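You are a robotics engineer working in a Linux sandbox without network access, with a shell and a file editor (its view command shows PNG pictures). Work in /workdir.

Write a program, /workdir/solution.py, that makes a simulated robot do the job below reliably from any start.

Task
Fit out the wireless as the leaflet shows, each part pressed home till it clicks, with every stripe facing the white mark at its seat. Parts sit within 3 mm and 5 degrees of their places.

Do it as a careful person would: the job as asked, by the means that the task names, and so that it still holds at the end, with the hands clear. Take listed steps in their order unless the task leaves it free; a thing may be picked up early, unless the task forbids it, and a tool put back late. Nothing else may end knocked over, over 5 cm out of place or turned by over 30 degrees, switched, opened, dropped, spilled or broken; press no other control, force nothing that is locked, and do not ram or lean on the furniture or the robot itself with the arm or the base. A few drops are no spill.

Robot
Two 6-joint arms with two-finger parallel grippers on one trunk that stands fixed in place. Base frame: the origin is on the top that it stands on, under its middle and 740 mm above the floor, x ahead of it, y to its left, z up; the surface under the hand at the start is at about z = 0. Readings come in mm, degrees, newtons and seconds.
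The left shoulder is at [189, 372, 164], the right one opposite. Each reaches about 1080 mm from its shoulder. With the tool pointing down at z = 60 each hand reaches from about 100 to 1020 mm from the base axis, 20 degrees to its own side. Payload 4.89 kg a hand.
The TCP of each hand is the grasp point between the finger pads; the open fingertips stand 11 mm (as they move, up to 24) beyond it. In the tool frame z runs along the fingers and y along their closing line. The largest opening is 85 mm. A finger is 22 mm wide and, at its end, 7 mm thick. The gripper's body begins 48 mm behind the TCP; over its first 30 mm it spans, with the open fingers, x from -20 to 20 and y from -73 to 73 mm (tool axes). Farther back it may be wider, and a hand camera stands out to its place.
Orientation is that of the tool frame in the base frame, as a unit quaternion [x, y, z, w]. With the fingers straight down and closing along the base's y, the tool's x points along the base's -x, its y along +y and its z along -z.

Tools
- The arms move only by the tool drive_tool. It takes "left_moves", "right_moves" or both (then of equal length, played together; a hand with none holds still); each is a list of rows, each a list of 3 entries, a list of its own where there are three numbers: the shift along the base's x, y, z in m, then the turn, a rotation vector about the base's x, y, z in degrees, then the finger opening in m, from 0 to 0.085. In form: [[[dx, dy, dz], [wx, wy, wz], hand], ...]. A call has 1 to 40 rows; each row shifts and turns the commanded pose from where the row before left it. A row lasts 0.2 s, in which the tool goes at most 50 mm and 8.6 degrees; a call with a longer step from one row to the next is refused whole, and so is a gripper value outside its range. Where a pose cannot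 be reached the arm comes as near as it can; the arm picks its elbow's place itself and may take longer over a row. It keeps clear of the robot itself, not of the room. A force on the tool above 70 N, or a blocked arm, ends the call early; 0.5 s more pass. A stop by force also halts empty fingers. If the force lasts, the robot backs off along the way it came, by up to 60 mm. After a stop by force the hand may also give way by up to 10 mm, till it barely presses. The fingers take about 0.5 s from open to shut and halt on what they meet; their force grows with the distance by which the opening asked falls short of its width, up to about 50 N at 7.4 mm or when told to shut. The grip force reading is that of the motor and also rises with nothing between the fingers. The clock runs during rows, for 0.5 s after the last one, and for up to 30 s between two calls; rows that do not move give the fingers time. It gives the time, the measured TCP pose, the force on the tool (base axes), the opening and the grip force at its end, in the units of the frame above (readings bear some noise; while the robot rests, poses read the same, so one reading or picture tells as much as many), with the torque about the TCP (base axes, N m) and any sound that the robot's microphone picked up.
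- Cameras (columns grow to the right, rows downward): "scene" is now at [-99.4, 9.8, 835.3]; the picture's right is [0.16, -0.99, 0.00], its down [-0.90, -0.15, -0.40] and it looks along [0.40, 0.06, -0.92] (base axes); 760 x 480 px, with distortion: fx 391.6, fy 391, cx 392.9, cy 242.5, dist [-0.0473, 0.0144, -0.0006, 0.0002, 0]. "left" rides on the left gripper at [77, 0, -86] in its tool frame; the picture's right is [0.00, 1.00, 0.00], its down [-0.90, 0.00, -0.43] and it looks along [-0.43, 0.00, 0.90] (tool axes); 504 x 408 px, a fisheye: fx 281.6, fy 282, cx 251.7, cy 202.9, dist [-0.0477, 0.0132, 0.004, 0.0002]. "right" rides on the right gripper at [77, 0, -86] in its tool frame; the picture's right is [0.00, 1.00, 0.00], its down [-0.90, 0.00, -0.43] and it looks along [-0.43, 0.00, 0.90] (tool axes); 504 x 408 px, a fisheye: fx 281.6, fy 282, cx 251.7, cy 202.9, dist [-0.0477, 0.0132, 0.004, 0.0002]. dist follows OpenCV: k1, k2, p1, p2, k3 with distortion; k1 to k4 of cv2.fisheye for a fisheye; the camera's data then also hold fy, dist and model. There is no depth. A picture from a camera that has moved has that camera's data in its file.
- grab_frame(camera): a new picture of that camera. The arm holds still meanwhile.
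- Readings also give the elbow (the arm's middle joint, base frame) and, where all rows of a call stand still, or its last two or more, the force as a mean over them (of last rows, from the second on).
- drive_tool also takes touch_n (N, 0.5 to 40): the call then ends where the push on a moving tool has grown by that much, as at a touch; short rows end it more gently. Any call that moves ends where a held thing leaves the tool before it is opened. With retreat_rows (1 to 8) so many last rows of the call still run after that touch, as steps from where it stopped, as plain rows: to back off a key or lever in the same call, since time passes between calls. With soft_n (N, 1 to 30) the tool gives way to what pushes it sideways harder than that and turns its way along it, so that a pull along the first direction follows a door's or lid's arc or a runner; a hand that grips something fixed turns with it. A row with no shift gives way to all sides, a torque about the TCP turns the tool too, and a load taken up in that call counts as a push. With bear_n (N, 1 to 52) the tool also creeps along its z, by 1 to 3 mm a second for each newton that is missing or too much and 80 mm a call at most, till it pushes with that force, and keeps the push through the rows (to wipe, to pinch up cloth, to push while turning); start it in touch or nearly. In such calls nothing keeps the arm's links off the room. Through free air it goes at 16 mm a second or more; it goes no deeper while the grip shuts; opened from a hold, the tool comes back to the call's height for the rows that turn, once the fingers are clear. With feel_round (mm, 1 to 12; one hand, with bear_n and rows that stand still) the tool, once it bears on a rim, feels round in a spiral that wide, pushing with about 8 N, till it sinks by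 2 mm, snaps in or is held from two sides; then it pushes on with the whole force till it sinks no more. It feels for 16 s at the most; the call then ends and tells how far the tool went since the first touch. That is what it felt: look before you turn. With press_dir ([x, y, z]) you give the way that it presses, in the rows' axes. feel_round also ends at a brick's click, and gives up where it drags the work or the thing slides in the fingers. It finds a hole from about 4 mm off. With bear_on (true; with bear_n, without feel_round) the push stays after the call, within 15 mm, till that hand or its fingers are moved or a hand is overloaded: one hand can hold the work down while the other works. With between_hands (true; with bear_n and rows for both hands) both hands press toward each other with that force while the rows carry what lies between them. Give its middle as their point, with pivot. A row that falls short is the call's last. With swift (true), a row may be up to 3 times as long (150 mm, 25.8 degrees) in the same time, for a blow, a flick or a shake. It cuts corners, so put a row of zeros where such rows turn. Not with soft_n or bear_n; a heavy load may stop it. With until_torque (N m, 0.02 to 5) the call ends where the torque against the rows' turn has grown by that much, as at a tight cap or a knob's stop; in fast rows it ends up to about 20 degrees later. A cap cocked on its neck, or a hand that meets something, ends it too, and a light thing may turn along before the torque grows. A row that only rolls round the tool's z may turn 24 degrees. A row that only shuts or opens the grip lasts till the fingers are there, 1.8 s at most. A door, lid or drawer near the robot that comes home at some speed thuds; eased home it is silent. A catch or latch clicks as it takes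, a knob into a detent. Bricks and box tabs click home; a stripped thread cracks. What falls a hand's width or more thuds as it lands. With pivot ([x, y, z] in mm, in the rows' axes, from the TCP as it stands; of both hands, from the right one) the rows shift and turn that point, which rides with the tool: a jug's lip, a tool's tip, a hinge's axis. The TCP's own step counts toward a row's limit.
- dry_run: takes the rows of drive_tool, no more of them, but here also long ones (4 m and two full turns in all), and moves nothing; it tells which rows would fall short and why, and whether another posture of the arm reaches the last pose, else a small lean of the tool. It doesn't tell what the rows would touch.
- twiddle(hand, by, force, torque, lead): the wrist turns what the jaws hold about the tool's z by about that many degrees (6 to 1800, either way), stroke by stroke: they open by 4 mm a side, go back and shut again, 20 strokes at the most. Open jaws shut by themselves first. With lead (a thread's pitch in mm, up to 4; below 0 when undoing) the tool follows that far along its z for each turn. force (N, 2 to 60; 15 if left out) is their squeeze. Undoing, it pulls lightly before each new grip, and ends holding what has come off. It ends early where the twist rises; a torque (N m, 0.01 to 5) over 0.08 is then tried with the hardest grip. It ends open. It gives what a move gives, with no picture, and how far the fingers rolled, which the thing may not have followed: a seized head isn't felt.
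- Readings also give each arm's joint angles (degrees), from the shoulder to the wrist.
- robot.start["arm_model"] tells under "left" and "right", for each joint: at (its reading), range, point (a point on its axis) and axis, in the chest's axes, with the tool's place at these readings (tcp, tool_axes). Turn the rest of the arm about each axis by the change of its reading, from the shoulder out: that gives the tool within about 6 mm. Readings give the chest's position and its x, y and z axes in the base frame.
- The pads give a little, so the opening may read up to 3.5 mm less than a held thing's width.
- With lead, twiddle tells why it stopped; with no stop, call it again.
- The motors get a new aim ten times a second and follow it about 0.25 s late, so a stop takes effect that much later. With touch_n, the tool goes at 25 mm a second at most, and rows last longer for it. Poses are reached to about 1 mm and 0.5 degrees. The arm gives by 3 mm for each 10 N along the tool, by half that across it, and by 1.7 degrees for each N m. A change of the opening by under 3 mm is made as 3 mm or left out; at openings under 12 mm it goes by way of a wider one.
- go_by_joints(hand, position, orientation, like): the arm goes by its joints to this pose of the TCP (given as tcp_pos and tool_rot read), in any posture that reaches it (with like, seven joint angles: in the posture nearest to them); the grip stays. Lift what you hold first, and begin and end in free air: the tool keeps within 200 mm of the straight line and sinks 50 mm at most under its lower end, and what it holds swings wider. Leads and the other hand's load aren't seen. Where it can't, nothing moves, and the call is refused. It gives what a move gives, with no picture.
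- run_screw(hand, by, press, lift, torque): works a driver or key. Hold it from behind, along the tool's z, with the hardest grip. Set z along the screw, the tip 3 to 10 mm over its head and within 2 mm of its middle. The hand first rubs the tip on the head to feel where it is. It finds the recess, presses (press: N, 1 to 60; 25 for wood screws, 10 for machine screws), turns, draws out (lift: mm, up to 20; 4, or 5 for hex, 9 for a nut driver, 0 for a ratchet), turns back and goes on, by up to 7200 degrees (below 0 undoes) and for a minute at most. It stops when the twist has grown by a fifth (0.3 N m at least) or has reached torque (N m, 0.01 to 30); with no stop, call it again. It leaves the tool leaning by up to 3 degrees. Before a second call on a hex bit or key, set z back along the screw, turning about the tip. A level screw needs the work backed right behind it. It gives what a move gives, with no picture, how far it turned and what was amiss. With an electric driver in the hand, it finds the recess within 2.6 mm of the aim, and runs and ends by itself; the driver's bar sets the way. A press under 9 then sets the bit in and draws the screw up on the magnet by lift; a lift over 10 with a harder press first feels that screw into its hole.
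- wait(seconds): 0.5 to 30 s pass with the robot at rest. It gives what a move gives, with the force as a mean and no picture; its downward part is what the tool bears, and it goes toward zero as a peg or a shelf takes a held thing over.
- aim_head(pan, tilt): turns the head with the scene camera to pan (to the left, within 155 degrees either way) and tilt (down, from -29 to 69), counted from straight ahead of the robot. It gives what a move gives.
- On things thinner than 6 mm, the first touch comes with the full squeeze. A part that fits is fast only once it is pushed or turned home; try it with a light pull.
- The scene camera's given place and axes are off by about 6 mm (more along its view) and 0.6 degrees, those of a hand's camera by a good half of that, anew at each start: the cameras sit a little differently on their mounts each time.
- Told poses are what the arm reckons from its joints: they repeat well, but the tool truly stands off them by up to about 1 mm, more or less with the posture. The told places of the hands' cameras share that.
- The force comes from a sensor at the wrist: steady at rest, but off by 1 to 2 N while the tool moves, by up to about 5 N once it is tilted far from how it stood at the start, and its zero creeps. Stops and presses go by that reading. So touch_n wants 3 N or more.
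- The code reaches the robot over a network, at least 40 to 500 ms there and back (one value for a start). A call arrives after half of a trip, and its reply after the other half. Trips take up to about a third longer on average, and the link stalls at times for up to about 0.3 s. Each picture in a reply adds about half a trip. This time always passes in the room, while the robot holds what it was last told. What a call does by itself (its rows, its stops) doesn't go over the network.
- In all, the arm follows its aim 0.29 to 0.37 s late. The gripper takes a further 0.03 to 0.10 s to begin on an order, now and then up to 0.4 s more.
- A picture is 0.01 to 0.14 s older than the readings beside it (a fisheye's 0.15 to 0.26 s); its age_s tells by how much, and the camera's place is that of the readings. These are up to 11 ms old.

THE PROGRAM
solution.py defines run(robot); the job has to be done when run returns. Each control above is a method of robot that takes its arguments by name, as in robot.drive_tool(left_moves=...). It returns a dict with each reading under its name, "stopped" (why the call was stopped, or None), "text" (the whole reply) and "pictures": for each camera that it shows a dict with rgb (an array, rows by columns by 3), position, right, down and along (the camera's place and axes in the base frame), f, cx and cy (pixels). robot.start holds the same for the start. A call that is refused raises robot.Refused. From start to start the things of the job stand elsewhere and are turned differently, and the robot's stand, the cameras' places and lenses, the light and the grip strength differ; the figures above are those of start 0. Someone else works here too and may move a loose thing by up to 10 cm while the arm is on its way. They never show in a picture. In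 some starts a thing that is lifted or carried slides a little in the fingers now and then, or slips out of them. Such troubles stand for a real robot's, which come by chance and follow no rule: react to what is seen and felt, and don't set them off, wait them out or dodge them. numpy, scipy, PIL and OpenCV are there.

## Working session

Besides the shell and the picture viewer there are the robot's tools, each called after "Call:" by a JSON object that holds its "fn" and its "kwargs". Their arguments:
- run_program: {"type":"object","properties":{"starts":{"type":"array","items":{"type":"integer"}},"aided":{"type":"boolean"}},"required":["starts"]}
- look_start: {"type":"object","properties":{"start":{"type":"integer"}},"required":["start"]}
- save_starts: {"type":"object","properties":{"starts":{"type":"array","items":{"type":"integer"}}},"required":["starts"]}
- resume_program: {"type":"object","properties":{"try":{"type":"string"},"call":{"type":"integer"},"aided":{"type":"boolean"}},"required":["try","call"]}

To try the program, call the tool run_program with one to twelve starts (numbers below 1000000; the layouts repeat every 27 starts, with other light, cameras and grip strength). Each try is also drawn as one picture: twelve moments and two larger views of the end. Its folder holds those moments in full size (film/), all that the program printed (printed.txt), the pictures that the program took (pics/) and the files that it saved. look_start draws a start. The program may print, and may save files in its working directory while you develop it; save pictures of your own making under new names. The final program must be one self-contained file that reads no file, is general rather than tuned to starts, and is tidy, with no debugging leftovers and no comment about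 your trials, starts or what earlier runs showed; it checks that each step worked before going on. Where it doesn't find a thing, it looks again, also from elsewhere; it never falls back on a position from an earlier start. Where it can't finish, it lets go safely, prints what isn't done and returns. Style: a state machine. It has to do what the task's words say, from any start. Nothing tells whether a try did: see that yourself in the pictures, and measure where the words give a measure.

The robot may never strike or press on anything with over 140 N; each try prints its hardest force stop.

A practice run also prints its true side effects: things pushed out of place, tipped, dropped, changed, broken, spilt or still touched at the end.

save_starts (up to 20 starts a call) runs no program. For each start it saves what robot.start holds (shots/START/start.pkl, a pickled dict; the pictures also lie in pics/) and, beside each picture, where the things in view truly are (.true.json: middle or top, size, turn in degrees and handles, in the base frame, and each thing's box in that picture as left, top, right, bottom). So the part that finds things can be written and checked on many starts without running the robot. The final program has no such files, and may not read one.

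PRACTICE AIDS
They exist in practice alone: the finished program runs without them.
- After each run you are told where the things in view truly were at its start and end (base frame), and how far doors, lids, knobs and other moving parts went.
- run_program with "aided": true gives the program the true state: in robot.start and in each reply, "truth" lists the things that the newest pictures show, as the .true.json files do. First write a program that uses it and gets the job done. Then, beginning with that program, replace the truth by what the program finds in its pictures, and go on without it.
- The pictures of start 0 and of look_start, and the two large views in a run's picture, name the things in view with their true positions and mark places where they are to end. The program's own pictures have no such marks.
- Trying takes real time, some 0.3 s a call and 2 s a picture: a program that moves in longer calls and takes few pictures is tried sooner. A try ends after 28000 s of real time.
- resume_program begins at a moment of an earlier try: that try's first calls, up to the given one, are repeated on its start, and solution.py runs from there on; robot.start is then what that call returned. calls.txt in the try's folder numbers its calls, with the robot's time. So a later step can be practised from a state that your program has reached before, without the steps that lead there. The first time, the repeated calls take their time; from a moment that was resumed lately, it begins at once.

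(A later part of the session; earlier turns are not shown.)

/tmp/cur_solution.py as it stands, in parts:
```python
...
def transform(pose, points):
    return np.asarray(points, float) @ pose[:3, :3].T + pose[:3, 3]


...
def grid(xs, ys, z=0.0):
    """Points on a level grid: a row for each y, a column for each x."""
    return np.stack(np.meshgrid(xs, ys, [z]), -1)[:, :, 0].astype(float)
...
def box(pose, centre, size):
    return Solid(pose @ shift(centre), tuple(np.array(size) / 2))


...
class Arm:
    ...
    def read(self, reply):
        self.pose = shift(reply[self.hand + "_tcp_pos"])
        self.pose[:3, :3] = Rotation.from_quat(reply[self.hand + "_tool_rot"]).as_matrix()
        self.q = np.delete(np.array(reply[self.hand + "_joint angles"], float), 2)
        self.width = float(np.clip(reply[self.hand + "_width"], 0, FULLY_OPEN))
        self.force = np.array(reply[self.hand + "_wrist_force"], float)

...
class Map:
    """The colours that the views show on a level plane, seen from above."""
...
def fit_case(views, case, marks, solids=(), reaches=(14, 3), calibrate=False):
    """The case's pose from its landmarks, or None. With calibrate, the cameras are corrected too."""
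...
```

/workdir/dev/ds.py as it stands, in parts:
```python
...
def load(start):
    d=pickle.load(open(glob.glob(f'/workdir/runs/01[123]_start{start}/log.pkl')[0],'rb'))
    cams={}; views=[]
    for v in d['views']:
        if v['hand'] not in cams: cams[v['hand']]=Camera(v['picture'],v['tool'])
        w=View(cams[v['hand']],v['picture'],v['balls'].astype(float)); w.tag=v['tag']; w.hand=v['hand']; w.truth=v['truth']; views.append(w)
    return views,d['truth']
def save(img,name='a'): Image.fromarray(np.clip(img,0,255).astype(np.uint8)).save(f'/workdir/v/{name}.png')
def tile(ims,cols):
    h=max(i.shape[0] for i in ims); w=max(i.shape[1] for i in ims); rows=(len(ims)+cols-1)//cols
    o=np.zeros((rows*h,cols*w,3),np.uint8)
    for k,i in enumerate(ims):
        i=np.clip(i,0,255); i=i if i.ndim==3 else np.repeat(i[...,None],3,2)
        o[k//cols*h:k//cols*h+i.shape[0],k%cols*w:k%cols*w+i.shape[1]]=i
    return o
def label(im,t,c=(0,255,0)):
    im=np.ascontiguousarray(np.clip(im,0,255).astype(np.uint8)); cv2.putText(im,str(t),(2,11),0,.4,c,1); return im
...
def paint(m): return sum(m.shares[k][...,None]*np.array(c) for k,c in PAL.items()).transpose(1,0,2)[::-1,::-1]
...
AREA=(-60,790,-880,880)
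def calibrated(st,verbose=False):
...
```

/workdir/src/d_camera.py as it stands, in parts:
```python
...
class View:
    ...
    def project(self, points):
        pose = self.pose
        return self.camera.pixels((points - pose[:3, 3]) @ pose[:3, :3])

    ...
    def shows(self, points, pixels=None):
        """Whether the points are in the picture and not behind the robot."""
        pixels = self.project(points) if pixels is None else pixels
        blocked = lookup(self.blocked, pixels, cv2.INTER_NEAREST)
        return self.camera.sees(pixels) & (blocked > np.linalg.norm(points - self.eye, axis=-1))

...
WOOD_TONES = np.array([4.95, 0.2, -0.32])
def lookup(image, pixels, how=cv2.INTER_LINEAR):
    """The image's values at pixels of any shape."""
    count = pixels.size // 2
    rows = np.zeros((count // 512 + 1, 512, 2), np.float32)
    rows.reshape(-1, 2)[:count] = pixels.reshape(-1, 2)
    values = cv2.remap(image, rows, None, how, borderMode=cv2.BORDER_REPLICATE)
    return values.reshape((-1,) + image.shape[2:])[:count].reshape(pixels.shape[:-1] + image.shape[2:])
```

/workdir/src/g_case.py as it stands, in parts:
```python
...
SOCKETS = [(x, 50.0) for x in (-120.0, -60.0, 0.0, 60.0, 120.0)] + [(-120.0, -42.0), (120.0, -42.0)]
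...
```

```bash
cd /workdir && cat src/f_sight.py src/g_case.py dev/ds.py dev/collect1.py
```

```text
# ---------------------------------------------------------------- finding things by their colours

COLOURS = {  # tones relative to the wood, and how far they spread
    "wood": ([0.0, 0.0, 0.0], [0.25, 0.026, 0.045]),
    "rack": ([0.0, 0.075, 0.03], [0.2, 0.03, 0.05]),
    "cream": ([0.08, -0.09, 0.04], [0.16, 0.025, 0.04]),
    "black": ([-1.2, -0.1, 0.21], [0.35, 0.07, 0.08]),
    "grey": ([-0.25, -0.15, 0.27], [0.25, 0.045, 0.05]),
    "glass": ([-0.03, -0.09, 0.16], [0.18, 0.04, 0.05]),
    "white": ([0.35, -0.15, 0.26], [0.22, 0.045, 0.06]),
    "red": ([-0.7, 0.72, 0.17], [0.3, 0.17, 0.08]),
    "gold": ([-0.33, 0.05, -0.34], [0.28, 0.05, 0.1]),
    "green": ([-0.76, -0.68, -0.21], [0.3, 0.18, 0.1]),
    "orange": ([-0.55, 0.42, -0.35], [0.3, 0.08, 0.11]),
    "blue": ([-0.7, -0.4, 0.73], [0.3, 0.13, 0.13]),
    "brown": ([-0.8, 0.27, -0.01], [0.3, 0.08, 0.09])}


def colour_shares(tones):
    """How likely each colour is, given the tones."""
    odds = {}
    for name, (mean, spread) in COLOURS.items():
        off = np.square((tones - np.float32(mean)) / np.float32(spread)) @ np.ones(3, np.float32)
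        odds[name] = np.float32(np.prod(spread) ** -0.5) / (1 + off / 6) ** 5
    total = sum(odds.values()) + 0.01
    return {name: value / total for name, value in odds.items()}


def patch(x_range, y_range, step=4.0):
    """Points (x, y) that cover a rectangle."""
    xs, ys = (np.linspace(a, b, int(abs(b - a) / step) + 1) for a, b in (x_range, y_range))
    return grid(xs, ys).reshape(-1, 3)[:, :2]


def ring(radius, count=16, centre=(0, 0)):
    return heading(np.arange(count) * 360 / count)[:, :2] * radius + centre


def border(half_x, half_y, step=12.0):
    return np.concatenate([patch((-half_x, half_x), (y, y), step) for y in (-half_y, half_y)]
                          + [patch((x, x), (-half_y, half_y), step) for x in (-half_x, half_x)])


class Map:
    """The colours that the views show on a level plane, seen from above."""

    def __init__(self, views, height, area, step, hiding=()):
        self.origin, self.step = np.array([area[0], area[2]], float), step
        self.cells = grid(np.arange(area[0], area[1], step), np.arange(area[2], area[3], step), height)
        total, weights = np.zeros(self.cells.shape, np.float32), np.zeros(self.cells.shape[:2], np.float32)
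        for view in views:
            distance = np.linalg.norm(self.cells - view.eye, axis=2)
            near = distance < 2.0 * (view.eye[2] - height)
            points = self.cells[near]
            if len(points):
                pixels = view.project(points)
                seen = view.shows(points, pixels)
                for solid in hiding:
                    seen &= ~solid.hides(view.eye, points)
                weight = seen * ((view.eye[2] - height) / distance[near]) ** 8 * (400 / distance[near]) ** 5
                total[near] += lookup(view.tones, pixels) * weight[:, None]
                weights[near] += weight
        self.seen = weights > 0
        self.tones = total / (weights[..., None] + 1e-12)
        self.shares = {name: share * self.seen for name, share in colour_shares(self.tones).items()}

    def layer(self, colours):
        return sum(self.shares[name] for name in colours.split())

    def scores(self, pattern, places):
        """How well a pattern (points, colours, weight) fits at each of the places (x, y, yaw)."""
        along = heading(places[:, 2]).astype(np.float32)[:, None, :2] / self.step
        centres = ((places[:, None, :2] - self.origin) / self.step).astype(np.float32)
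        score = 0.0
        for points, colours, weight in pattern:
            points = points.astype(np.float32)
            pixels = centres + along * points[:, :1] + along[..., ::-1] * np.float32([-1, 1]) * points[:, 1:]
            score = score + weight * lookup(self.layer(colours), pixels).mean(1)
        return score

    def best(self, pattern, spacing, yaws):
        """The score and the place (x, y, yaw) where the pattern fits best; its origin has its first colour."""
        stride = max(1, round(spacing / self.step))
        likely = cv2.blur(self.layer(pattern[0][1]), (2 * stride + 1,) * 2)[::stride, ::stride].ravel()
        order = np.argsort(-likely)[:min(1200, max(1, np.sum(likely > 0.2)))]
        centres = self.cells[::stride, ::stride, :2].reshape(-1, 2)[order]
        places = np.concatenate([np.repeat(centres, len(yaws), 0), np.tile(yaws, len(centres))[:, None]], 1)
        places = places[np.argsort(-self.scores(pattern, places))[:6]]
        steps = np.array(list(itertools.product((-1, 0, 1), repeat=3))) * [spacing, spacing, np.ptp(yaws[:2])]
        for scale in (0.6, 0.4, 0.25, 0.12):
            trials = places[:, None] + scale * steps
            scores = self.scores(pattern, trials.reshape(-1, 3)).reshape(len(places), -1)
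            places = trials[np.arange(len(places)), scores.argmax(1)]
        return scores.max(), places[scores.max(1).argmax()]

    def erase(self, solids):
        for solid in solids:
            near = np.all(np.abs(self.cells - solid.pose[:3, 3]) < np.linalg.norm(solid.half), 2)
            near[near] = solid.distance(self.cells[near]) < 0
            for share in self.shares.values():
                share[near] = 0


# ---------------------------------------------------------------- the case, and the cameras' true seats

PLATE, SOCKET_TOP = 50.0, 65.0
SOCKETS = [(x, 50.0) for x in (-120.0, -60.0, 0.0, 60.0, 120.0)] + [(-120.0, -42.0), (120.0, -42.0)]
PRINTS = ([(x, 17.0, 10, 7) for x, _ in SOCKETS[:5]]  # middle and half size of the labels on the plate
          + [(-120.0, -81.0, 19, 6), (120.0, -81.0, 21, 6), (-60.0, -71.0, 20, 6), (60.0, -71.0, 18, 6),
             (0.0, -73.0, 7, 8), (0.0, -17.0, 22, 9)])
GRAIN = 0.5
CASE_PATTERN = [(patch((-145, 145), (-80, 80), 20), "black grey brown", 0.4),
                (border(170, 105), "wood rack cream", 0.4), (border(152, 87), "wood rack cream", -0.4),
                (np.concatenate([ring(9, 4, socket) for socket in SOCKETS]), "brown", 0.2)]


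@dataclass
class Landmark:
    centre: np.ndarray
    image: np.ndarray

    def points(self, reach=0.0):
        half_y, half_x = (np.array(self.image.shape) - 1) / 2 * GRAIN + reach
        return self.centre + grid(np.arange(-half_x, half_x + 0.1, GRAIN), np.arange(-half_y, half_y + 0.1, GRAIN))

    def spot(self, view, case, reach, solids):
        """The pixel at which the view shows this mark, or None."""
        points = transform(case, self.points(reach))
        core = transform(case, self.points()[::8, ::8].reshape(-1, 3))
        if not view.shows(core).all() or any(solid.hides(view.eye, core).any() for solid in solids):
            return None
        fit = cv2.matchTemplate(lookup(view.grey, view.project(points)), self.image, cv2.TM_CCOEFF_NORMED)
        row, col = np.unravel_index(fit.argmax(), fit.shape)
        if fit.max() < 0.65 or not (0 < row < len(fit) - 1 and 0 < col < len(fit) - 1):
            return None
        offset = np.array([col + summit(fit[row, col - 1:col + 2]), row + summit(fit[row - 1:row + 2, col]), 0])
        return view.project(transform(case, self.centre + offset * GRAIN - [reach, reach, 0]))


def summit(three):
    """Where the parabola through three values has its top, counted from the middle one."""
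    return (three[0] - three[2]) / (2 * (three[0] - 2 * three[1] + three[2]) - 1e-9)


def socket_landmark(x, y):
    """A socket from above: the middle hole, the eight pin holes and the white mark."""
    mark = Landmark(np.array([x, y, SOCKET_TOP]), np.zeros((57, 49), np.float32))
    p = (mark.points() - mark.centre)[..., :2]
    holes = np.linalg.norm(p[:, :, None] - heading(22.5 + 45 * np.arange(8))[:, :2] * 8.8, axis=3).min(2)
    mark.image[np.linalg.norm(p, axis=2) < 4.4] = -1.0
    mark.image[holes < 1.4] = -0.6
    mark.image[(np.abs(p[..., 0]) < 2.3) & (p[..., 1] < (-10.5 if y > 0 else -12.5))] = 1.0
    mark.image = cv2.GaussianBlur(mark.image, (0, 0), 1.3)
    return mark


def learn_prints(views, case, solids):
    """The labels on the plate as these views show them, to find the case by once its sockets are filled."""
    marks = []
    for x, y, half_x, half_y in PRINTS:
        mark = Landmark(np.array([x, y, PLATE]), np.zeros((int(2 * half_y / GRAIN) + 1, int(2 * half_x / GRAIN) + 1)))
        points = transform(case, mark.points())
        images = [lookup(view.grey, view.project(points)) for view in views
                  if view.shows(points).all() and not any(solid.hides(view.eye, points).any() for solid in solids)]
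        if images:
            mark.image = np.mean(images, 0)
            marks.append(mark)
    return marks


def fit_case(views, case, marks, solids=(), reaches=(14, 3), calibrate=False):
    """The case's pose from its landmarks, or None. With calibrate, the cameras are corrected too."""
    cameras = list({view.camera for view in views}) if calibrate else []

    def settle(x, start):
        for camera, c in zip(cameras, x[3:].reshape(-1, 6)):
            camera.correction = shift(c[:3]) @ turn(c[3:])
        return start @ upright([x[0], x[1], 0], x[2])

    x, start = np.zeros(3 + 6 * len(cameras)), case
    for reach in reaches:
        found = [[(mark.centre, mark.spot(view, case, reach, solids)) for mark in marks] for view in views]
        found = [(view, *map(np.array, zip(*[pair for pair in pairs if pair[1] is not None])))
                 for view, pairs in zip(views, found) if any(pair[1] is not None for pair in pairs)]
        if not found:
            return None

        def misfit(x):
            pose = settle(x, start)
            errors = [(view.project(transform(pose, points)) - pixels).ravel() for view, points, pixels in found]
            return np.concatenate(errors + [(x[3:].reshape(-1, 6) / [10, 10, 10, 1, 1, 1]).ravel(), x[:3] / 100])

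        x = least_squares(misfit, x, loss="soft_l1", f_scale=0.5).x
        case = settle(x, start)
    errors = np.linalg.norm(misfit(x)[:-len(x)].reshape(-1, 2), axis=1)
    fit_case.errors = errors; fit_case.x = x
    return case if np.sum(errors < 1.5) >= max(3, 0.6 * len(errors)) else None
import glob,pickle,sys,time,numpy as np,cv2
from PIL import Image
_src=''.join(open(p).read() for p in sorted(glob.glob('/workdir/src/*.py')))
open('/tmp/cur_solution.py','w').write(_src)
exec(compile(_src,'/tmp/cur_solution.py','exec'))
def load(start):
    d=pickle.load(open(glob.glob(f'/workdir/runs/01[123]_start{start}/log.pkl')[0],'rb'))
    cams={}; views=[]
    for v in d['views']:
        if v['hand'] not in cams: cams[v['hand']]=Camera(v['picture'],v['tool'])
        w=View(cams[v['hand']],v['picture'],v['balls'].astype(float)); w.tag=v['tag']; w.hand=v['hand']; w.truth=v['truth']; views.append(w)
    return views,d['truth']
def save(img,name='a'): Image.fromarray(np.clip(img,0,255).astype(np.uint8)).save(f'/workdir/v/{name}.png')
def tile(ims,cols):
    h=max(i.shape[0] for i in ims); w=max(i.shape[1] for i in ims); rows=(len(ims)+cols-1)//cols
    o=np.zeros((rows*h,cols*w,3),np.uint8)
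    for k,i in enumerate(ims):
        i=np.clip(i,0,255); i=i if i.ndim==3 else np.repeat(i[...,None],3,2)
        o[k//cols*h:k//cols*h+i.shape[0],k%cols*w:k%cols*w+i.shape[1]]=i
    return o
def label(im,t,c=(0,255,0)):
    im=np.ascontiguousarray(np.clip(im,0,255).astype(np.uint8)); cv2.putText(im,str(t),(2,11),0,.4,c,1); return im
PAL=dict(wood=(90,70,40),rack=(255,150,200),cream=(255,255,120),black=(0,0,0),grey=(140,140,140),glass=(150,230,230),white=(255,255,255),red=(255,0,0),gold=(230,180,0),green=(0,220,0),orange=(255,110,0),blue=(0,60,255),brown=(140,0,140))
def paint(m): return sum(m.shares[k][...,None]*np.array(c) for k,c in PAL.items()).transpose(1,0,2)[::-1,::-1]
def tfind(T,n): return [t for t in T if n in t['name'] and 'tilt' in t]
AREA=(-60,790,-880,880)
def calibrated(st,verbose=False):
    views,T=load(st); cv=[v for v in views if v.tag=='case']
    m=Map([v for v in views if v.tag=='survey'],PLATE,AREA,5)
    sc,p=m.best(CASE_PATTERN,15,np.arange(0,360,8))
    marks=[socket_landmark(*s) for s in SOCKETS]
    c0=upright([p[0],p[1],0],p[2]); case=fit_case(cv,c0,marks,calibrate=True)
    if verbose:
        t=tfind(cv[0].truth,'case')[0]; e=fit_case.errors
        print(st,'coarse %.2f'%sc,np.round(p-[*t['centre'][:2],0],0)[:2],round(wrap(p[2]-t['yaw'])),'fine',None if case is None else (np.round(case[:2,3]-t['centre'][:2],1),round(wrap(bearing(case[:3,0])-t['yaw']),2)),len(e),'med %.2f max %.2f'%(np.median(e),e.max()),np.round(fit_case.x[3:],1))
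    return views,T,case

import pickle, time
def down(origin, yaw):
    return frame(origin, -Z, -heading(yaw))

class Bench:
    def __init__(self):
        self.right, self.left, self.back = -540.0, 540.0, 680.0
        self.extra=[box(np.eye(4), [670,0,135],[400,3000,270])]
    def solids(self):
        I=np.eye(4)
        return [box(I,[0,0,-500],[4000,4000,1000]),box(I,[0,self.right-500,0],[4000,1000,4000]),box(I,[0,self.left+500,0],[4000,1000,4000]),box(I,[self.back+500,0,0],[1000,4000,4000])]+self.extra

CELLS = np.stack(np.meshgrid(np.arange(0, 661, 30.0), np.arange(-780, 781, 30.0), [20.0]), -1).reshape(-1, 3)

def sight_quality(eye, points):
    return np.clip((55 - angle_between(eye - points, Z)) / 20, 0, 1)

def expected_sight(arm, pose, links, points, fingers):
    camera = pose @ arm.camera.mount
    offset = points - camera[:3, 3]
    pixels = arm.camera.pixels(offset @ camera[:3, :3])
    centres = links[:, :3] - camera[:3, 3]
    along = unit(offset) @ centres.T
    hidden = (along > 0) & (np.sum(centres ** 2, 1) - along ** 2 < links[:, 3] ** 2)
    return arm.camera.sees(pixels) & (lookup(fingers, pixels, cv2.INTER_NEAREST) > 200) & ~hidden.any(1)

def run(robot):
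    bench=Bench(); body=Body(robot,bench); log=[]; truth={}
    t0=time.process_time()
    def pic(arm,tag):
        r=robot.grab_frame(camera=arm.hand); p=r['pictures'][arm.hand]
        balls=np.concatenate([e.balls()[0] for e in body.arms])
        for t in r.get('truth') or []:
            k=(t['name'],round(t['centre'][0]/15) if t['name'] in('screening can','fluted knob') else 0, round(t['centre'][1]/15) if t['name'] in('screening can','fluted knob') else 0); truth[k]=t
        log.append(dict(hand=arm.hand,tag=tag,picture=p,balls=balls.astype(np.float32),tool=arm.pose.copy(),truth=r.get('truth')))
        return View(arm.camera,p,balls)
    def save(): pickle.dump(dict(views=log,truth=list(truth.values())),open('log.pkl','wb'))
    for arm in body.arms:
        low,high=bounds(arm.balls()[0])
        bench.right,bench.left,bench.back=min(bench.right,low[1]-16),max(bench.left,high[1]+16),max(bench.back,high[0]+16)
    need=np.where(np.abs(CELLS[:,1])<660,2.0,0.7)
    for arm in body.arms:
        body.glide(arm,shift(Z*(370-arm.pose[2,3]))@arm.pose)
        v=pic(arm,'survey'); need-=np.minimum(need,v.shows(CELLS)*sight_quality(v.eye,CELLS))
        arm.fingers=v.blocked
    options=[]
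    for arm,sign in zip(body.arms,(1,-1)):
        poses=np.array([down([x,sign*y,370],yaw) for x in (160,250,340,430) for y in range(-40,700,90) for yaw in (-135,-90,-45,0,45,90,135)])
        q=joint_angles(arm.hand,poses); ok=~np.isnan(q[:,0]); poses,q=poses[ok],q[ok]
        balls=arm.balls(q); ok=(arm.spare_room(balls,bench.solids())>5)&(solid_gap(balls[:,ALL_LINKS:],bench.solids())>25)
        fingers=np.where(arm.fingers<150,0,5000).astype(np.uint16)
        for pose,qq,b in zip(poses[ok],q[ok],balls[ok]):
            links=np.concatenate([b[:ALL_LINKS]]+[beads([60,s*420,30],[60,s*420,190],3,70) for s in(-1,1)])
            options.append((arm,pose,qq,expected_sight(arm,pose,links,CELLS,fingers)*sight_quality(transform(pose,arm.camera.mount[:3,3]),CELLS)))
    print('options',len(options),time.process_time()-t0)
    for n in range(10):
        gains=[np.minimum(o[3],need).sum()/(1+o[0].travel_cost(o[2])/2500) for o in options]
        i=int(np.argmax(gains)); arm,pose,_,_=options.pop(i)
        if gains[i]<25: break
        try: body.travel(arm,pose)
        except Trouble as e: print(e); continue
        v=pic(arm,'survey'); need-=np.minimum(need,v.shows(CELLS)*sight_quality(v.eye,CELLS))
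    print('survey',n,'left',need.sum().round(),time.process_time()-t0); save()
    T=list(truth.values())
    get=lambda n:[t for t in T if n in t['name']]
    case=get('wireless case')[0]; lf=get('leaflet')[0]
    L=upright([*lf['centre'][:2],0],lf['yaw'])
    bench.extra=[box(upright([*case['centre'][:2],0],case['yaw']),[0,0,33],[320,190,66]),
        box(L,[0,50,135],[420,100,270]),box(L,[0,0,80],[420,200,160]),box(np.eye(4),[300,0,25],[700,2000,50])]
    for c in get('coffer'): bench.right=c['centre'][1]-190; bench.left=max(bench.left,c['centre'][1]+1150)
    def choose(arm,poses,target,extra=0):
        q=joint_angles(arm.hand,poses); ok=~np.isnan(q[:,0]); q=np.nan_to_num(q)
        balls=arm.balls(q); ok&=(arm.spare_room(balls,bench.solids())>5)&(solid_gap(balls[:,ALL_LINKS:],bench.solids())>25)
        eyes=(poses@arm.camera.mount)[:,:3,3]
        line=beads(np.broadcast_to(target+Z*20,eyes.shape),eyes*.7+.3*target,6,25)
        ok&=(ball_gap(line,balls[:,:ALL_LINKS])>0)&(solid_gap(line,column('left')+column('right')+MAST)>0)
        cost=np.where(ok,arm.travel_cost(q)+extra,np.inf); i=np.argmin(cost); return cost[i],poses[i]
    for arm in body.arms:
        target=np.array([*case['centre'][:2],60.]); yaws=np.arange(0,360,20)
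        poses=arm.camera.aims(target,[250],[-Z],yaws); q=joint_angles(arm.hand,poses)
        for want in (0,-120,120):
            c,pose=choose(arm,poses,target,np.nan_to_num(np.abs(q[:,5]-want))*30)
            try:
                if np.isfinite(c): body.travel(arm,pose,rest=3); pic(arm,'case')
            except Trouble as e: print(e)
    save()
    parts=[t for t in T if any(k in t['name'] for k in(' valve','coil','screening','knob','dial')) and 'rack' not in t['name']]
    print('parts',len(parts))
    for t in sorted(parts,key=lambda t:t['centre'][1]):
        target=np.array(t['centre'],float); best=[]
        sights=[-Z]+[-Z+0.45*heading(a) for a in range(0,360,60)]
        for arm in body.arms:
            poses=arm.camera.aims(target,[230],sights,np.arange(0,360,45))
            c,pose=choose(arm,poses,target,np.repeat([0]+[300]*6,8)+(1000 if (arm.hand=='left')!=(target[1]>0) else 0)); best.append((c,arm.hand,arm,pose))
        c,_,arm,pose=min(best,key=lambda b:b[:2])
        try:
            if np.isfinite(c): body.travel(arm,pose); pic(arm,'close '+t['name'])
            else: print('no view of',t['name'],t['centre'])
        except Trouble as e: print(e,t['name'])
    save(); print('cpu',time.process_time()-t0)
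```

```bash
cd /workdir && mkdir -p /tmp/t && cat > /tmp/t/n1.py <<'E'
exec(open('/workdir/dev/ds.py').read())
fit_case.__defaults__=((),(26,3),False)
acc={50:[],65:[]}
for st in range(0,27,2):
    views,T,case=calibrated(st)
    if case is None: print(st,'fail'); continue
    for z in acc:
        g=grid(np.arange(-170,170,.25),np.arange(-105,105,.25),z); p=transform(case,g)
        for v in views:
            if v.tag=='case':
                im=lookup(v.rgb,v.project(p)).astype(np.float32); ok=v.shows(p)
                if not acc[z]: acc[z]=[np.zeros(im.shape,np.float32),np.zeros(ok.shape,np.float32)]
                acc[z][0]+=im*ok[...,None]; acc[z][1]+=ok
for z in acc:
    im=(acc[z][0]/np.maximum(acc[z][1],1)[...,None])
    np.save(f'/tmp/t/mean{z}.npy',im); save(im[::-1]*1.3,f'mean{z}')
E
python3 /tmp/t/n1.py
```

```text
(no output)
```

View /workdir/v/mean65.png

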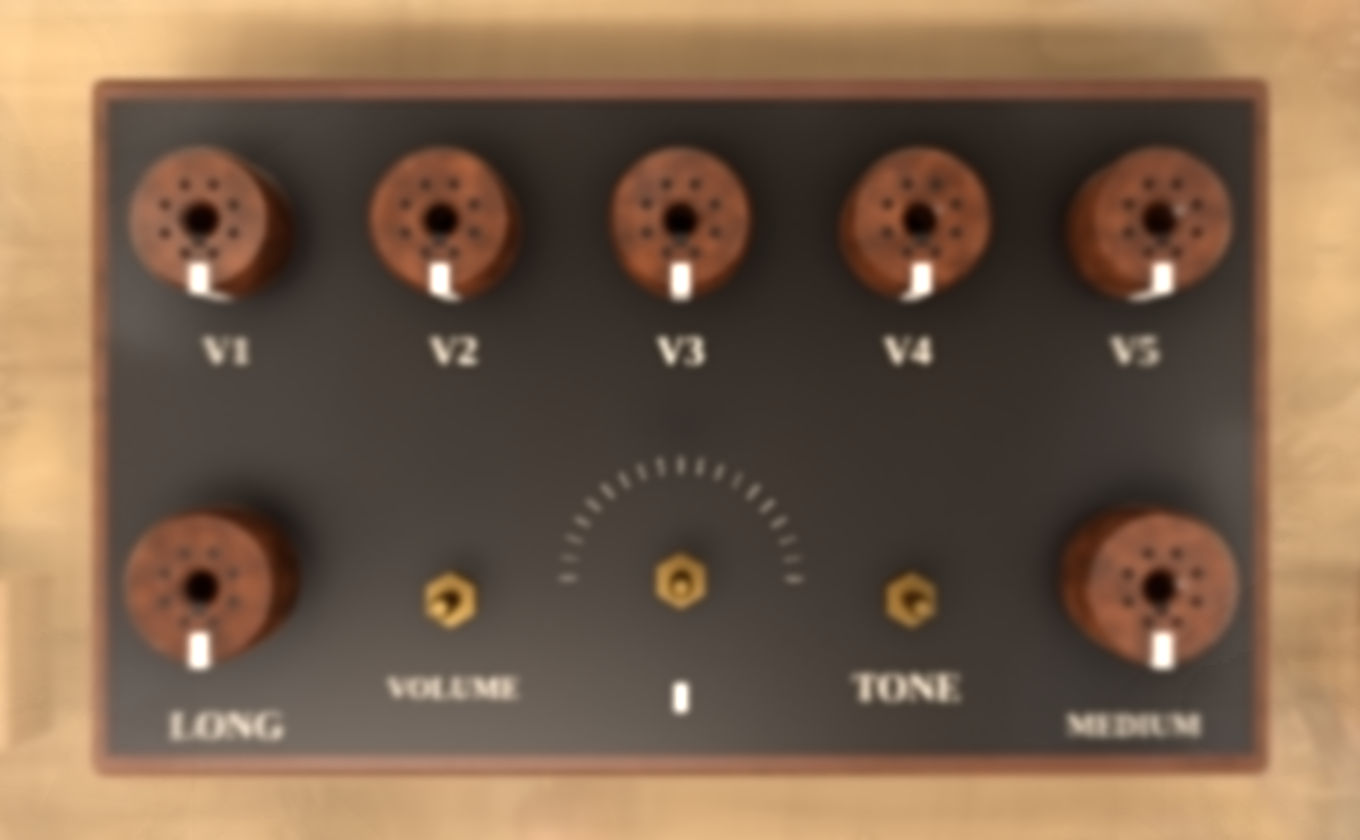

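View /workdir/v/mean50.png

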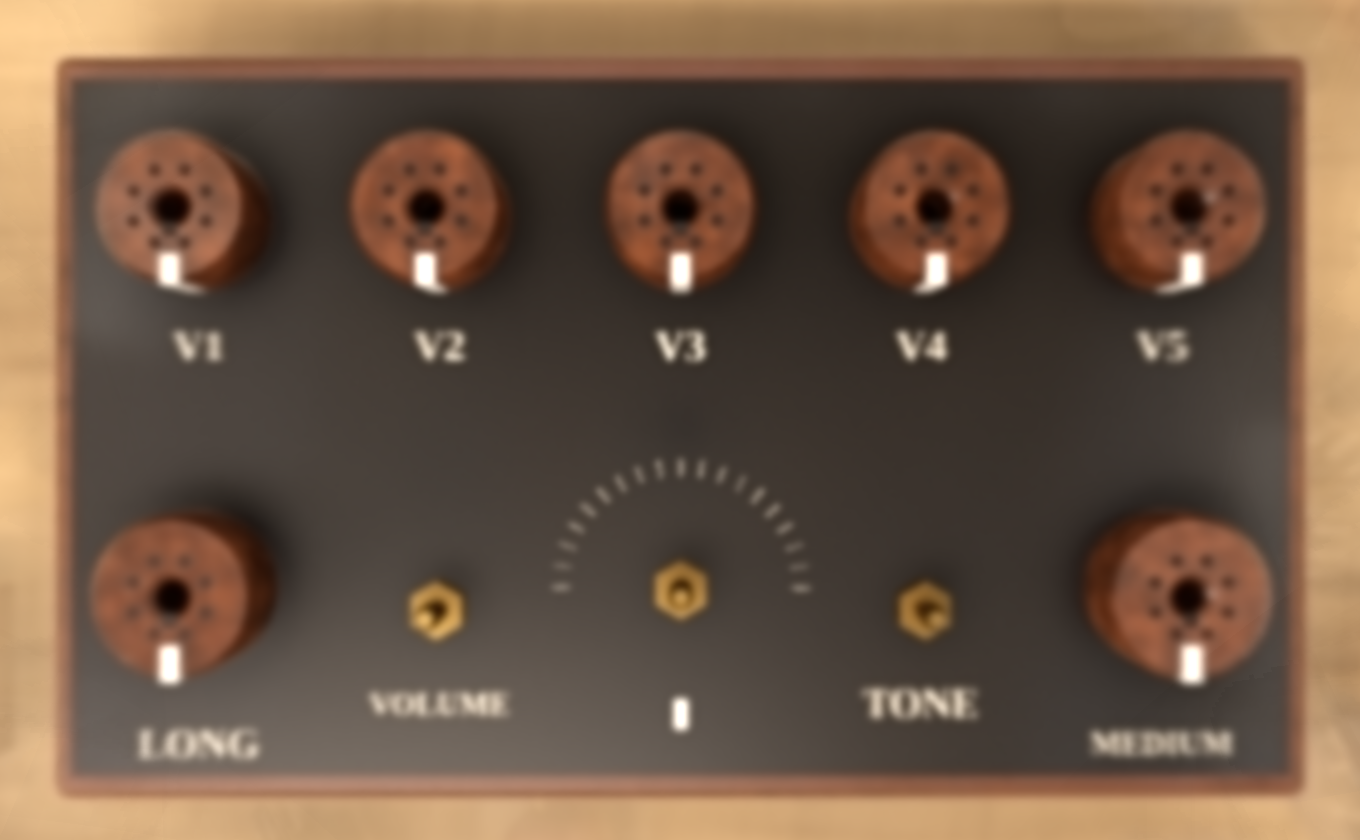

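```bash
cd /workdir && python3 - <<'E'
import re
p='src/g_case.py'; s=open(p).read()
s=s.replace('''SOCKETS = [(x, 50.0) for x in (-120.0, -60.0, 0.0, 60.0, 120.0)] + [(-120.0, -42.0), (120.0, -42.0)]
PRINTS = ([(x, 17.0, 10, 7) for x, _ in SOCKETS[:5]]  # middle and half size of the labels on the plate
          + [(-120.0, -81.0, 19, 6), (120.0, -81.0, 21, 6), (-60.0, -71.0, 20, 6), (60.0, -71.0, 18, 6),
             (0.0, -73.0, 7, 8), (0.0, -17.0, 22, 9)])''','''SOCKETS = [(x, 52.0) for x in (-120.0, -60.0, 0.0, 60.0, 120.0)] + [(-120.0, -40.0), (120.0, -40.0)]
PRINTS = ([(x, 20.0, 10, 7) for x, _ in SOCKETS[:5]]  # middle and half size of the labels on the plate
          + [(-120.0, -79.0, 19, 6), (120.0, -79.0, 21, 6), (-60.0, -69.0, 20, 6), (60.0, -69.0, 18, 6),
             (0.0, -72.0, 7, 7), (0.0, -15.0, 22, 8)])''')
s=s.replace("[:, :2] * 8.8","[:, :2] * 9.3").replace("< 4.4] = -1.0","< 4.6] = -0.7").replace("holes < 1.4] = -0.6","holes < 1.4] = -0.8").replace("< (-10.5 if y > 0 else -12.5))] = 1.0","< -11.0)] = 1.0").replace("reaches=(14, 3)","reaches=(26, 3)")
open(p,'w').write(s)
E
cat > /tmp/t/n2.py <<'E'
exec(open('/workdir/dev/ds.py').read())
out={}
for st in range(27):
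    views,T,case=calibrated(st,st%3==0)
    out[st]=(case,{v.hand:v.camera.correction for v in views})
pickle.dump(out,open('/workdir/dev/calib.pkl','wb'))
E
python3 /tmp/t/n2.py
cat >> dev/ds.py <<'E'
def cal(st):
    views,T=load(st); case,c=pickle.load(open('/workdir/dev/calib.pkl','rb'))[st]
    for v in views: v.camera.correction=c[v.hand]
    return views,T,case
def closes(views):
    out=[]
    for v in views:
        if v.tag.startswith('close'):
            n=v.tag[6:]; ts=[t for t in (v.truth or []) if t['name']==n and 'tilt' in t]
            aim=lambda t:np.linalg.norm(v.project(np.array(t['centre'],float))-[252,135])
            if ts: out.append((v,min(ts,key=aim)))
    return out
E
cat > /tmp/t/n3.py <<'E'
exec(open('/workdir/dev/ds.py').read())
ims=[]
for st in (3,10):
    views,T,case=cal(st)
    for v,t in sorted(closes(views),key=lambda a:a[1]['name']):
        c=np.array(t['centre'],float); g=grid(np.arange(-65,65,.5),np.arange(-65,65,.5))+c
        ims.append(label(lookup(v.rgb,v.project(g))[::-1],t['name']))
        if st==3: print({k:t[k] for k in t if k!='box'})
save(tile(ims,6))
E
python3 /tmp/t/n3.py
```

```text
0 coarse 0.89 [ 7. -8.] 0 fine (array([-0.1, -0.4]), np.float64(-0.16)) 38 med 0.63 max 1.06 [ 2.2 -0.8 -3.   0.1  0.1  0.3  2.5  2.6 -3.7  0.1 -0.1 -0.2]
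3 coarse 0.90 [ 6. -7.] 1 fine (array([ 0. , -0.7]), np.float64(0.12)) 38 med 0.31 max 0.57 [ 0.2 -0.6 -4.4 -0.2 -0.  -0.1  2.2  0.5  5.2 -0.2 -0.1  0. ]
6 coarse 0.90 [-1.  3.] 1 fine (array([-0.7, -0. ]), np.float64(-0.17)) 38 med 0.45 max 0.77 [ 1.9  0.1 -3.9  0.1  0.1 -0.2 -0.5  1.2 -5.7 -0.2  0.2  0.2]
9 coarse 0.88 [1. 5.] 1 fine (array([-0.1,  0.9]), np.float64(0.24)) 37 med 0.40 max 0.92 [ 1.4 -1.   0.5 -0.1 -0.2 -0.1 -0.4  3.9 -1.3 -0.   0.2  0.3]
12 coarse 0.79 [4. 2.] 0 fine (array([-0.6, -0.2]), np.float64(-0.16)) 40 med 0.76 max 1.10 [ 2.5  0.3 -2.   0.1  0.   0.1  0.6  0.8  0.5  0.   0.1  0. ]
15 coarse 0.87 [0. 1.] -1 fine (array([ 0.1, -0.1]), np.float64(0.16)) 38 med 0.49 max 0.85 [ 1.5  4.   4.   0.2  0.3  0.2 -3.3 -0.5 -4.   0.3 -0.5 -0.1]
18 coarse 0.72 [ 11. -17.] 0 fine (array([-0.2,  0.3]), np.float64(0.52)) 36 med 0.21 max 0.42 [ 1.1 -0.1 -4.1 -0.2 -0.1 -0.1  2.2  3.2  9.3 -0.   0.1  0. ]
21 coarse 0.86 [ 1. -1.] 0 fine (array([-0.4, -0.5]), np.float64(0.42)) 37 med 0.74 max 1.14 [ 3.2 -3.8  7.6 -0.2 -0.  -0.   2.2  4.2 -1.2  0.  -0.1  0.1]
24 coarse 0.78 [7. 4.] -1 fine (array([-0.4,  0.5]), np.float64(0.2)) 39 med 0.44 max 0.67 [ 1.  -0.  -0.8 -0.1  0.2  0.1  0.8  2.  -0.2 -0.2 -0.1 -0.1]
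{'name': 'blue valve', 'centre': [499.0, -221.0, 17.0], 'size': [37.0, 37.0, 102.0], 'yaw': 22.0, 'tilt': 87, 'foot_top_z': [-7.0, 42.0]}
{'name': 'clear valve', 'centre': [322.0, -546.0, 19.0], 'size': [40.0, 40.0, 112.0], 'yaw': -4.0, 'tilt': 85, 'foot_top_z': [-9.0, 46.0]}
{'name': 'fluted knob', 'centre': [398.0, -351.0, 9.0], 'size': [26.0, 26.0, 18.0], 'yaw': 82.0, 'tilt': 0, 'foot_top_z': [0.0, 18.0]}
{'name': 'fluted knob', 'centre': [101.0, 55.0, 9.0], 'size': [26.0, 26.0, 18.0], 'yaw': -12.0, 'tilt': 0, 'foot_top_z': [0.0, 18.0]}
{'name': 'gold valve', 'centre': [383.0, 245.0, 15.0], 'size': [31.0, 31.0, 99.0], 'yaw': 73.0, 'tilt': 91, 'foot_top_z': [-3.0, 34.0]}
{'name': 'green coil', 'centre': [166.0, 87.0, 15.0], 'size': [31.0, 31.0, 66.0], 'yaw': -173.0, 'tilt': 93, 'foot_top_z': [-4.0, 35.0]}
{'name': 'grey valve', 'centre': [169.0, -7.0, 18.0], 'size': [37.0, 37.0, 106.0], 'yaw': 125.0, 'tilt': 87, 'foot_top_z': [-7.0, 42.0]}
{'name': 'orange coil', 'centre': [137.0, -277.0, 15.0], 'size': [31.0, 31.0, 66.0], 'yaw': -20.0, 'tilt': 93, 'foot_top_z': [-4.0, 35.0]}
{'name': 'red valve', 'centre': [365.0, 79.0, 15.0], 'size': [31.0, 31.0, 91.0], 'yaw': -130.0, 'tilt': 91, 'foot_top_z': [-3.0, 34.0]}
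{'name': 'screening can', 'centre': [187.0, -629.0, 22.0], 'size': [45.0, 45.0, 75.0], 'yaw': -105.0, 'tilt': 90, 'foot_top_z': [0.0, 45.0]}
{'name': 'screening can', 'centre': [149.0, 240.0, 22.0], 'size': [45.0, 45.0, 75.0], 'yaw': -102.0, 'tilt': 90, 'foot_top_z': [0.0, 45.0]}
{'name': 'tuning dial', 'centre': [365.0, -448.0, 11.0], 'size': [48.0, 48.0, 21.0], 'yaw': 122.0, 'tilt': 0, 'foot_top_z': [0.0, 21.0]}
```

View /workdir/v/a.png

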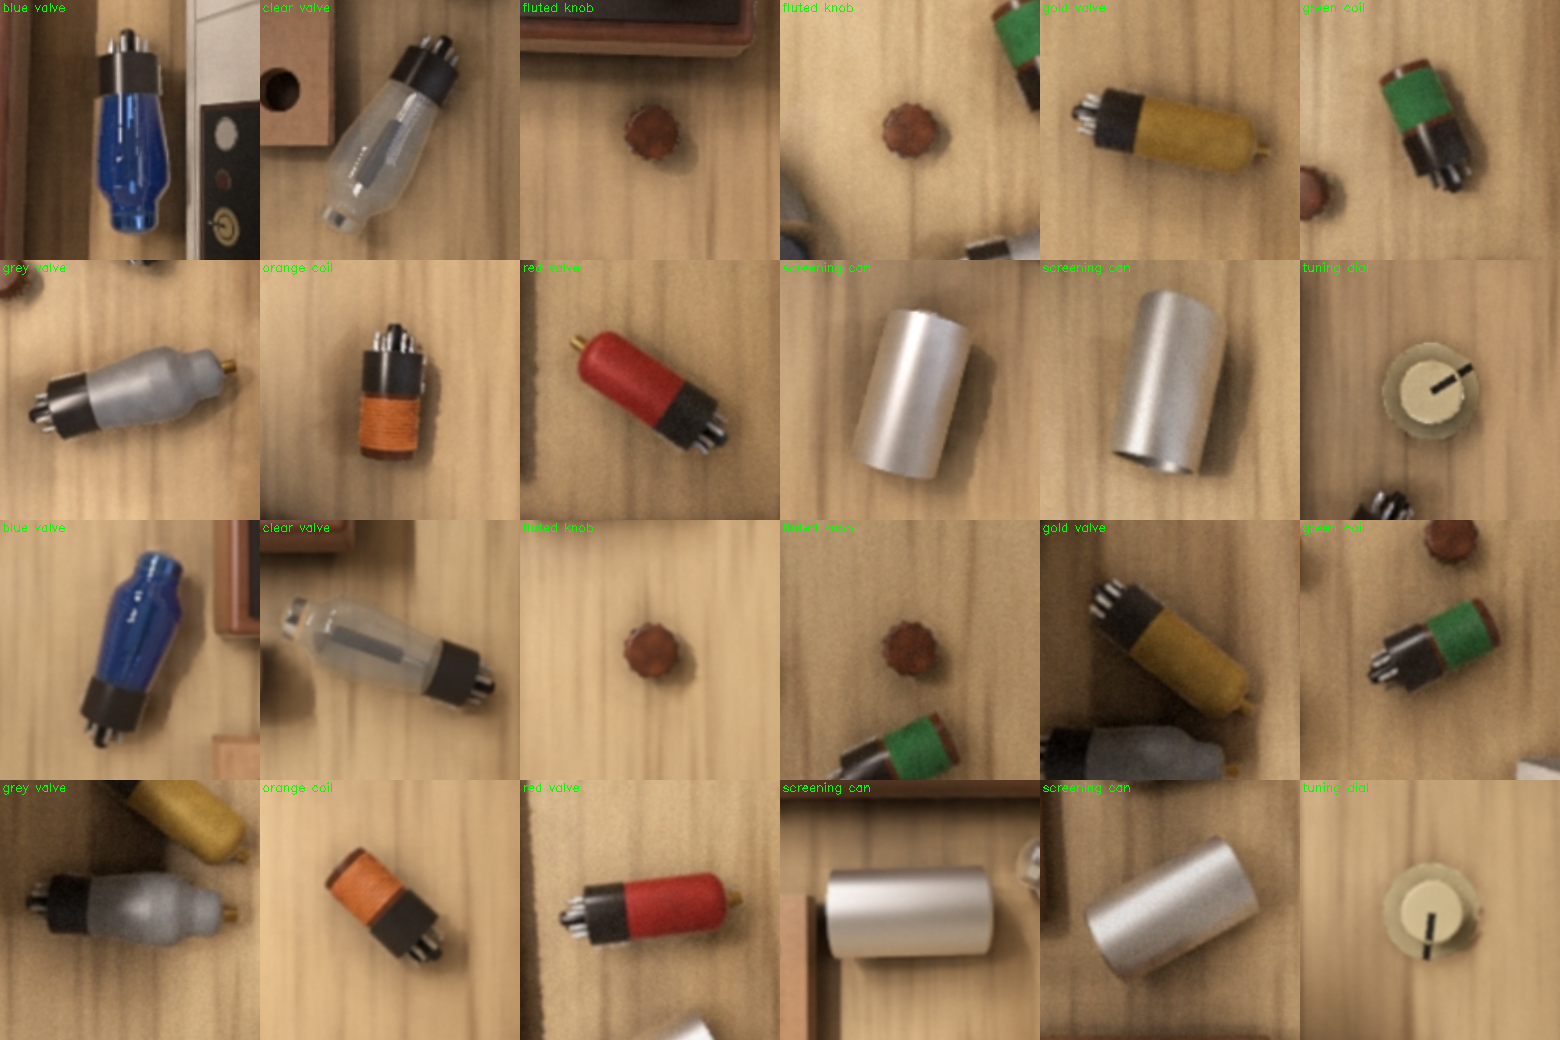

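```bash
cd /workdir && cat > /tmp/t/n4.py <<'E'
exec(open('/workdir/dev/ds.py').read())
import collections
names=collections.defaultdict(list)
for st in range(27):
    d=pickle.load(open(glob.glob(f'/workdir/runs/01[123]_start{st}/log.pkl')[0],'rb'))
    for t in d['truth']: names[t['name']].append((st,t))
for n,l in names.items():
    c=np.array([t['centre'] for s,t in l]); 
    print(n,len(l),'size',{tuple(t.get('size',())) for s,t in l} if len({tuple(t.get('size',())) for s,t in l})<4 else 'var','x',c[:,0].min(),c[:,0].max(),'y',c[:,1].min(),c[:,1].max(),'z',c[:,2].min(),c[:,2].max(),'tilt',sorted({t.get('tilt') for s,t in l},key=str), 'yaw',(min(t.get('yaw',0) for s,t in l),max(t.get('yaw',0) for s,t in l)))
print([(s,t['centre'][:2],t['yaw']) for s,t in names['wireless case']] if 'wireless case' in names else '')
E
python3 /tmp/t/n4.py; cat dev/mock.py; cat dev/exp_base.py | head -40
```

```text
wireless case 27 size {(320.0, 190.0, 66.0)} x 212.0 391.0 y -186.0 135.0 z 33.0 33.0 tilt [0] yaw (-180.0, 91.0)
red valve 27 size {(31.0, 31.0, 91.0)} x 130.0 486.0 y -130.0 508.0 z 15.0 15.0 tilt [91] yaw (-169.0, 149.0)
gold valve 27 size {(31.0, 31.0, 99.0)} x 149.0 491.0 y -95.0 526.0 z 15.0 19.0 tilt [91, 98] yaw (-160.0, 176.0)
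grey valve 27 size {(37.0, 37.0, 106.0)} x 11.0 463.0 y -7.0 637.0 z 18.0 21.0 tilt [87, 97] yaw (-171.0, 169.0)
clear valve 27 size {(40.0, 40.0, 112.0)} x 59.0 536.0 y -620.0 -102.0 z 19.0 19.0 tilt [85] yaw (-169.0, 175.0)
blue valve 27 size {(37.0, 37.0, 102.0)} x 96.0 499.0 y -585.0 164.0 z 17.0 17.0 tilt [87] yaw (-179.0, 179.0)
green coil 27 size {(31.0, 31.0, 66.0)} x 82.0 488.0 y -226.0 602.0 z 15.0 16.0 tilt [93] yaw (-173.0, 179.0)
screening can 54 size {(45.0, 45.0, 75.0)} x 50.0 510.0 y -645.0 540.0 z 22.0 22.0 tilt [90] yaw (-178.0, 179.0)
orange coil 27 size {(31.0, 31.0, 66.0)} x 125.0 619.0 y -546.0 13.0 z 15.0 15.0 tilt [93] yaw (-164.0, 163.0)
fluted knob 54 size {(26.0, 26.0, 18.0)} x 93.0 566.0 y -630.0 583.0 z 9.0 9.0 tilt [0] yaw (-176.0, 169.0)
tuning dial 27 size {(48.0, 48.0, 21.0)} x 58.0 548.0 y -658.0 -126.0 z 11.0 11.0 tilt [0] yaw (-177.0, 155.0)
wireless leaflet 27 size {(420.0, 193.0, 265.0)} x 575.0 633.0 y -178.0 204.0 z 133.0 133.0 tilt [0] yaw (-97.0, -86.0)
short valve rack 27 size {(175.0, 50.0, 22.0)} x 143.0 266.0 y -465.0 -139.0 z 11.0 11.0 tilt [0] yaw (-97.0, -54.0)
stall preserve 3 size {(68.0, 68.0, 105.0)} x 491.0 491.0 y 826.0 1026.0 z 53.0 53.0 tilt [0] yaw (-91.0, -91.0)
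coffer lid 27 size {()} x 595.0 646.0 y -625.0 -325.0 z 59.0 59.0 tilt [None] yaw (0, 0)
long valve rack 27 size {(235.0, 50.0, 22.0)} x 163.0 309.0 y 137.0 501.0 z 11.0 11.0 tilt [0] yaw (-118.0, -72.0)
spares coffer 26 size {(140.0, 90.0, 55.0)} x 596.0 646.0 y -625.0 -325.0 z 28.0 28.0 tilt [0] yaw (-84.0, -84.0)
[(0, [336.0, 135.0], -90.0), (1, [297.0, -67.0], -28.0), (2, [361.0, 107.0], -93.0), (3, [352.0, -151.0], -92.0), (4, [308.0, 97.0], 9.0), (5, [253.0, 50.0], 15.0), (6, [344.0, -186.0], -91.0), (7, [273.0, -178.0], 91.0), (8, [336.0, 35.0], -90.0), (9, [391.0, -46.0], -86.0), (10, [336.0, 35.0], -90.0), (11, [342.0, -163.0], -86.0), (12, [320.0, 20.0], -88.0), (13, [336.0, -65.0], -90.0), (14, [336.0, 135.0], -90.0), (15, [336.0, -165.0], -90.0), (16, [286.0, -115.0], -90.0), (17, [336.0, -65.0], -90.0), (18, [261.0, -31.0], 9.0), (19, [336.0, -65.0], -90.0), (20, [347.0, -155.0], -87.0), (21, [355.0, 1.0], 88.0), (22, [316.0, 80.0], -175.0), (23, [254.0, 33.0], -180.0), (24, [212.0, -59.0], -89.0), (25, [331.0, 64.0], -90.0), (26, [344.0, -156.0], -93.0)]
"""kinematic stand-in for the robot (no pictures)"""
import pickle,json,numpy as np
from scipy.spatial.transform import Rotation as Rot
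class Mock:
    class Refused(Exception): pass
    def __init__(s,S,start,truth=None):
        s.S=S; s.start=pickle.load(open(f'/workdir/shots/{start}/start.pkl','rb')); s.r=dict(s.start); s.t=0; s.truth=truth or json.load(open(f'/workdir/shots/{start}/pics/000_scene.true.json'))['things']
        s.pose={}; s.mount={}; s.calls=0
        for h in('left','right'):
            P=np.eye(4); P[:3,3]=s.start[h+'_tcp_pos']; P[:3,:3]=Rot.from_quat(s.start[h+'_tool_rot']).as_matrix(); s.pose[h]=P
            s.mount[h]=np.linalg.inv(P)@S['picture_pose'](s.start['pictures'][h])
    def drive_tool(s,left_moves=None,right_moves=None,**k):
        s.r=dict(s.r); s.r['stopped']=None; s.calls+=1
        for h,rows in(('left',left_moves),('right',right_moves)):
            if not rows: continue
            assert len(rows)<=40
            P=s.pose[h]
            for d,w,o in rows:
                assert np.linalg.norm(d)<=.05 and (np.linalg.norm(w)<=8.6 or np.linalg.norm(w)<=24 and np.linalg.norm(d)<1e-6),(d,w)
                P=P.copy(); P[:3,3]+=np.array(d)*1000; P[:3,:3]=Rot.from_rotvec(w,degrees=True).as_matrix()@P[:3,:3]; s.t+=.2
            s.t+=.8; s.pose[h]=P; q=s.S['joint_angles'](h,P)[0]; assert not np.isnan(q[0])
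            s.r[h+'_tcp_pos']=P[:3,3]; s.r[h+'_tool_rot']=Rot.from_matrix(P[:3,:3]).as_quat(); s.r[h+'_joint angles']=np.insert(q,2,0); s.r[h+'_width']=o*1000
        s.r['time']=s.t
        return s.r
    def grab_frame(s,camera):
        C=s.pose[camera]@s.mount[camera]; p=dict(s.start['pictures'][camera]); p.update(position=C[:3,3],right=C[:3,0],down=C[:3,1],along=C[:3,2]); s.t+=1
        return dict(pictures={camera:p},truth=s.truth)
import numpy as np, time, pickle
from scipy.spatial.transform import Rotation as Rot
def frame(z,x):
    z=np.array(z,float); z/=np.linalg.norm(z); x=np.array(x,float); x-=z*(x@z); x/=np.linalg.norm(x)
    return np.stack([x,np.cross(z,x),z],1)
def hd(a): return np.array([np.cos(np.radians(a)),np.sin(np.radians(a)),0])
def rz(a): return Rot.from_euler('z',a,degrees=True).as_matrix()
DOWN=frame([0,0,-1],[-1,0,0])
class X:
    def __init__(s,robot):
        s.robot=robot; s.r=robot.start; s.w={h:min(85,s.r[h+'_width']) for h in('left','right')}; s.log=[]
    def pose(s,h): return np.array(s.r[h+'_tcp_pos'],float),Rot.from_quat(s.r[h+'_tool_rot']).as_matrix()
    def rows(s,h,p,R,n=None,step=45):
        p0,R0=s.pose(h); d=np.array(p)-p0; rv=Rot.from_matrix(R@R0.T).as_rotvec(degrees=True)
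        m=int(max(1,np.ceil(np.linalg.norm(d)/step),np.ceil(np.linalg.norm(rv)/8)))
        n=n or m
        return [[list(d/n/1000),list(rv/n),s.w[h]/1000]]*n
    def still(s,h,n): return [[[0,0,0],[0,0,0],s.w[h]/1000]]*n
    def show(s,h,tag=''):
        r=s.r; extra={k:v for k,v in r.items() if k not in('text','truth','pictures','time','stopped') and not k.startswith(('left_','right_','chest')) and 'joints allow' not in k}
        print(f"{tag} t={r['time']} {h} p={r[h+'_tcp_pos']} F={r[h+'_wrist_force']} T={r[h+'_torque']} w={r[h+'_width']} g={r[h+'_grasp_force']} stop={(r['stopped'] or '')[:75]} { {k:v for k,v in extra.items() if not k.startswith('stopped')} }")
    def drive(s,h,rows,tag='',**k):
        s.r=s.robot.drive_tool(**{h+'_moves':rows},**k); s.show(h,tag)
    def go(s,h,p,R,w=None,rest=2,step=45,tag='go',**k):
        if w is not None: s.w[h]=w
        s.drive(h,s.rows(h,p,R,step=step)+s.still(h,rest),tag,**k)
    def rel(s,h,d,**k):
        p,R=s.pose(h); s.go(h,p+np.array(d),R,**k)
    def grip(s,h,w):
        s.w[h]=w; s.drive(h,s.still(h,3),'grip')
    def pic(s,h,name=None):
        r=s.robot.grab_frame(camera=h); s.log.append((h,{k:v for k,v in s.r.items() if k not in('pictures','text')},r['pictures'][h],r.get('truth')))
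        pickle.dump(s.log,open('log.pkl','wb'))
        if name:
            for t in r.get('truth') or []:
                if name in t['name']: print('   truth',t['name'],t['centre'],t['yaw'],t['tilt'])
```

```bash
cd /workdir && cat > /tmp/t/n5.py <<'E'
exec(open('/workdir/dev/ds.py').read())
ims=[]
for st in (1,6):
    views,T,case=cal(st)
    sv=[v for v in views if v.tag in('survey','case')]
    hide=[box(case,[0,0,25],[316,186,50])]
    m=Map(sv,18,AREA,2.5,hide)
    rgb=np.exp((m.tones+WOOD_TONES)@np.linalg.inv(np.float32([[1/3,1,0],[1/3,-1,-1],[1/3,0,1]])))*m.seen[...,None]
    ims+= [rgb.transpose(1,0,2)[::-1,::-1],paint(m)]
save(tile(ims,2))
E
python3 /tmp/t/n5.py
```

```text
(no output)
```

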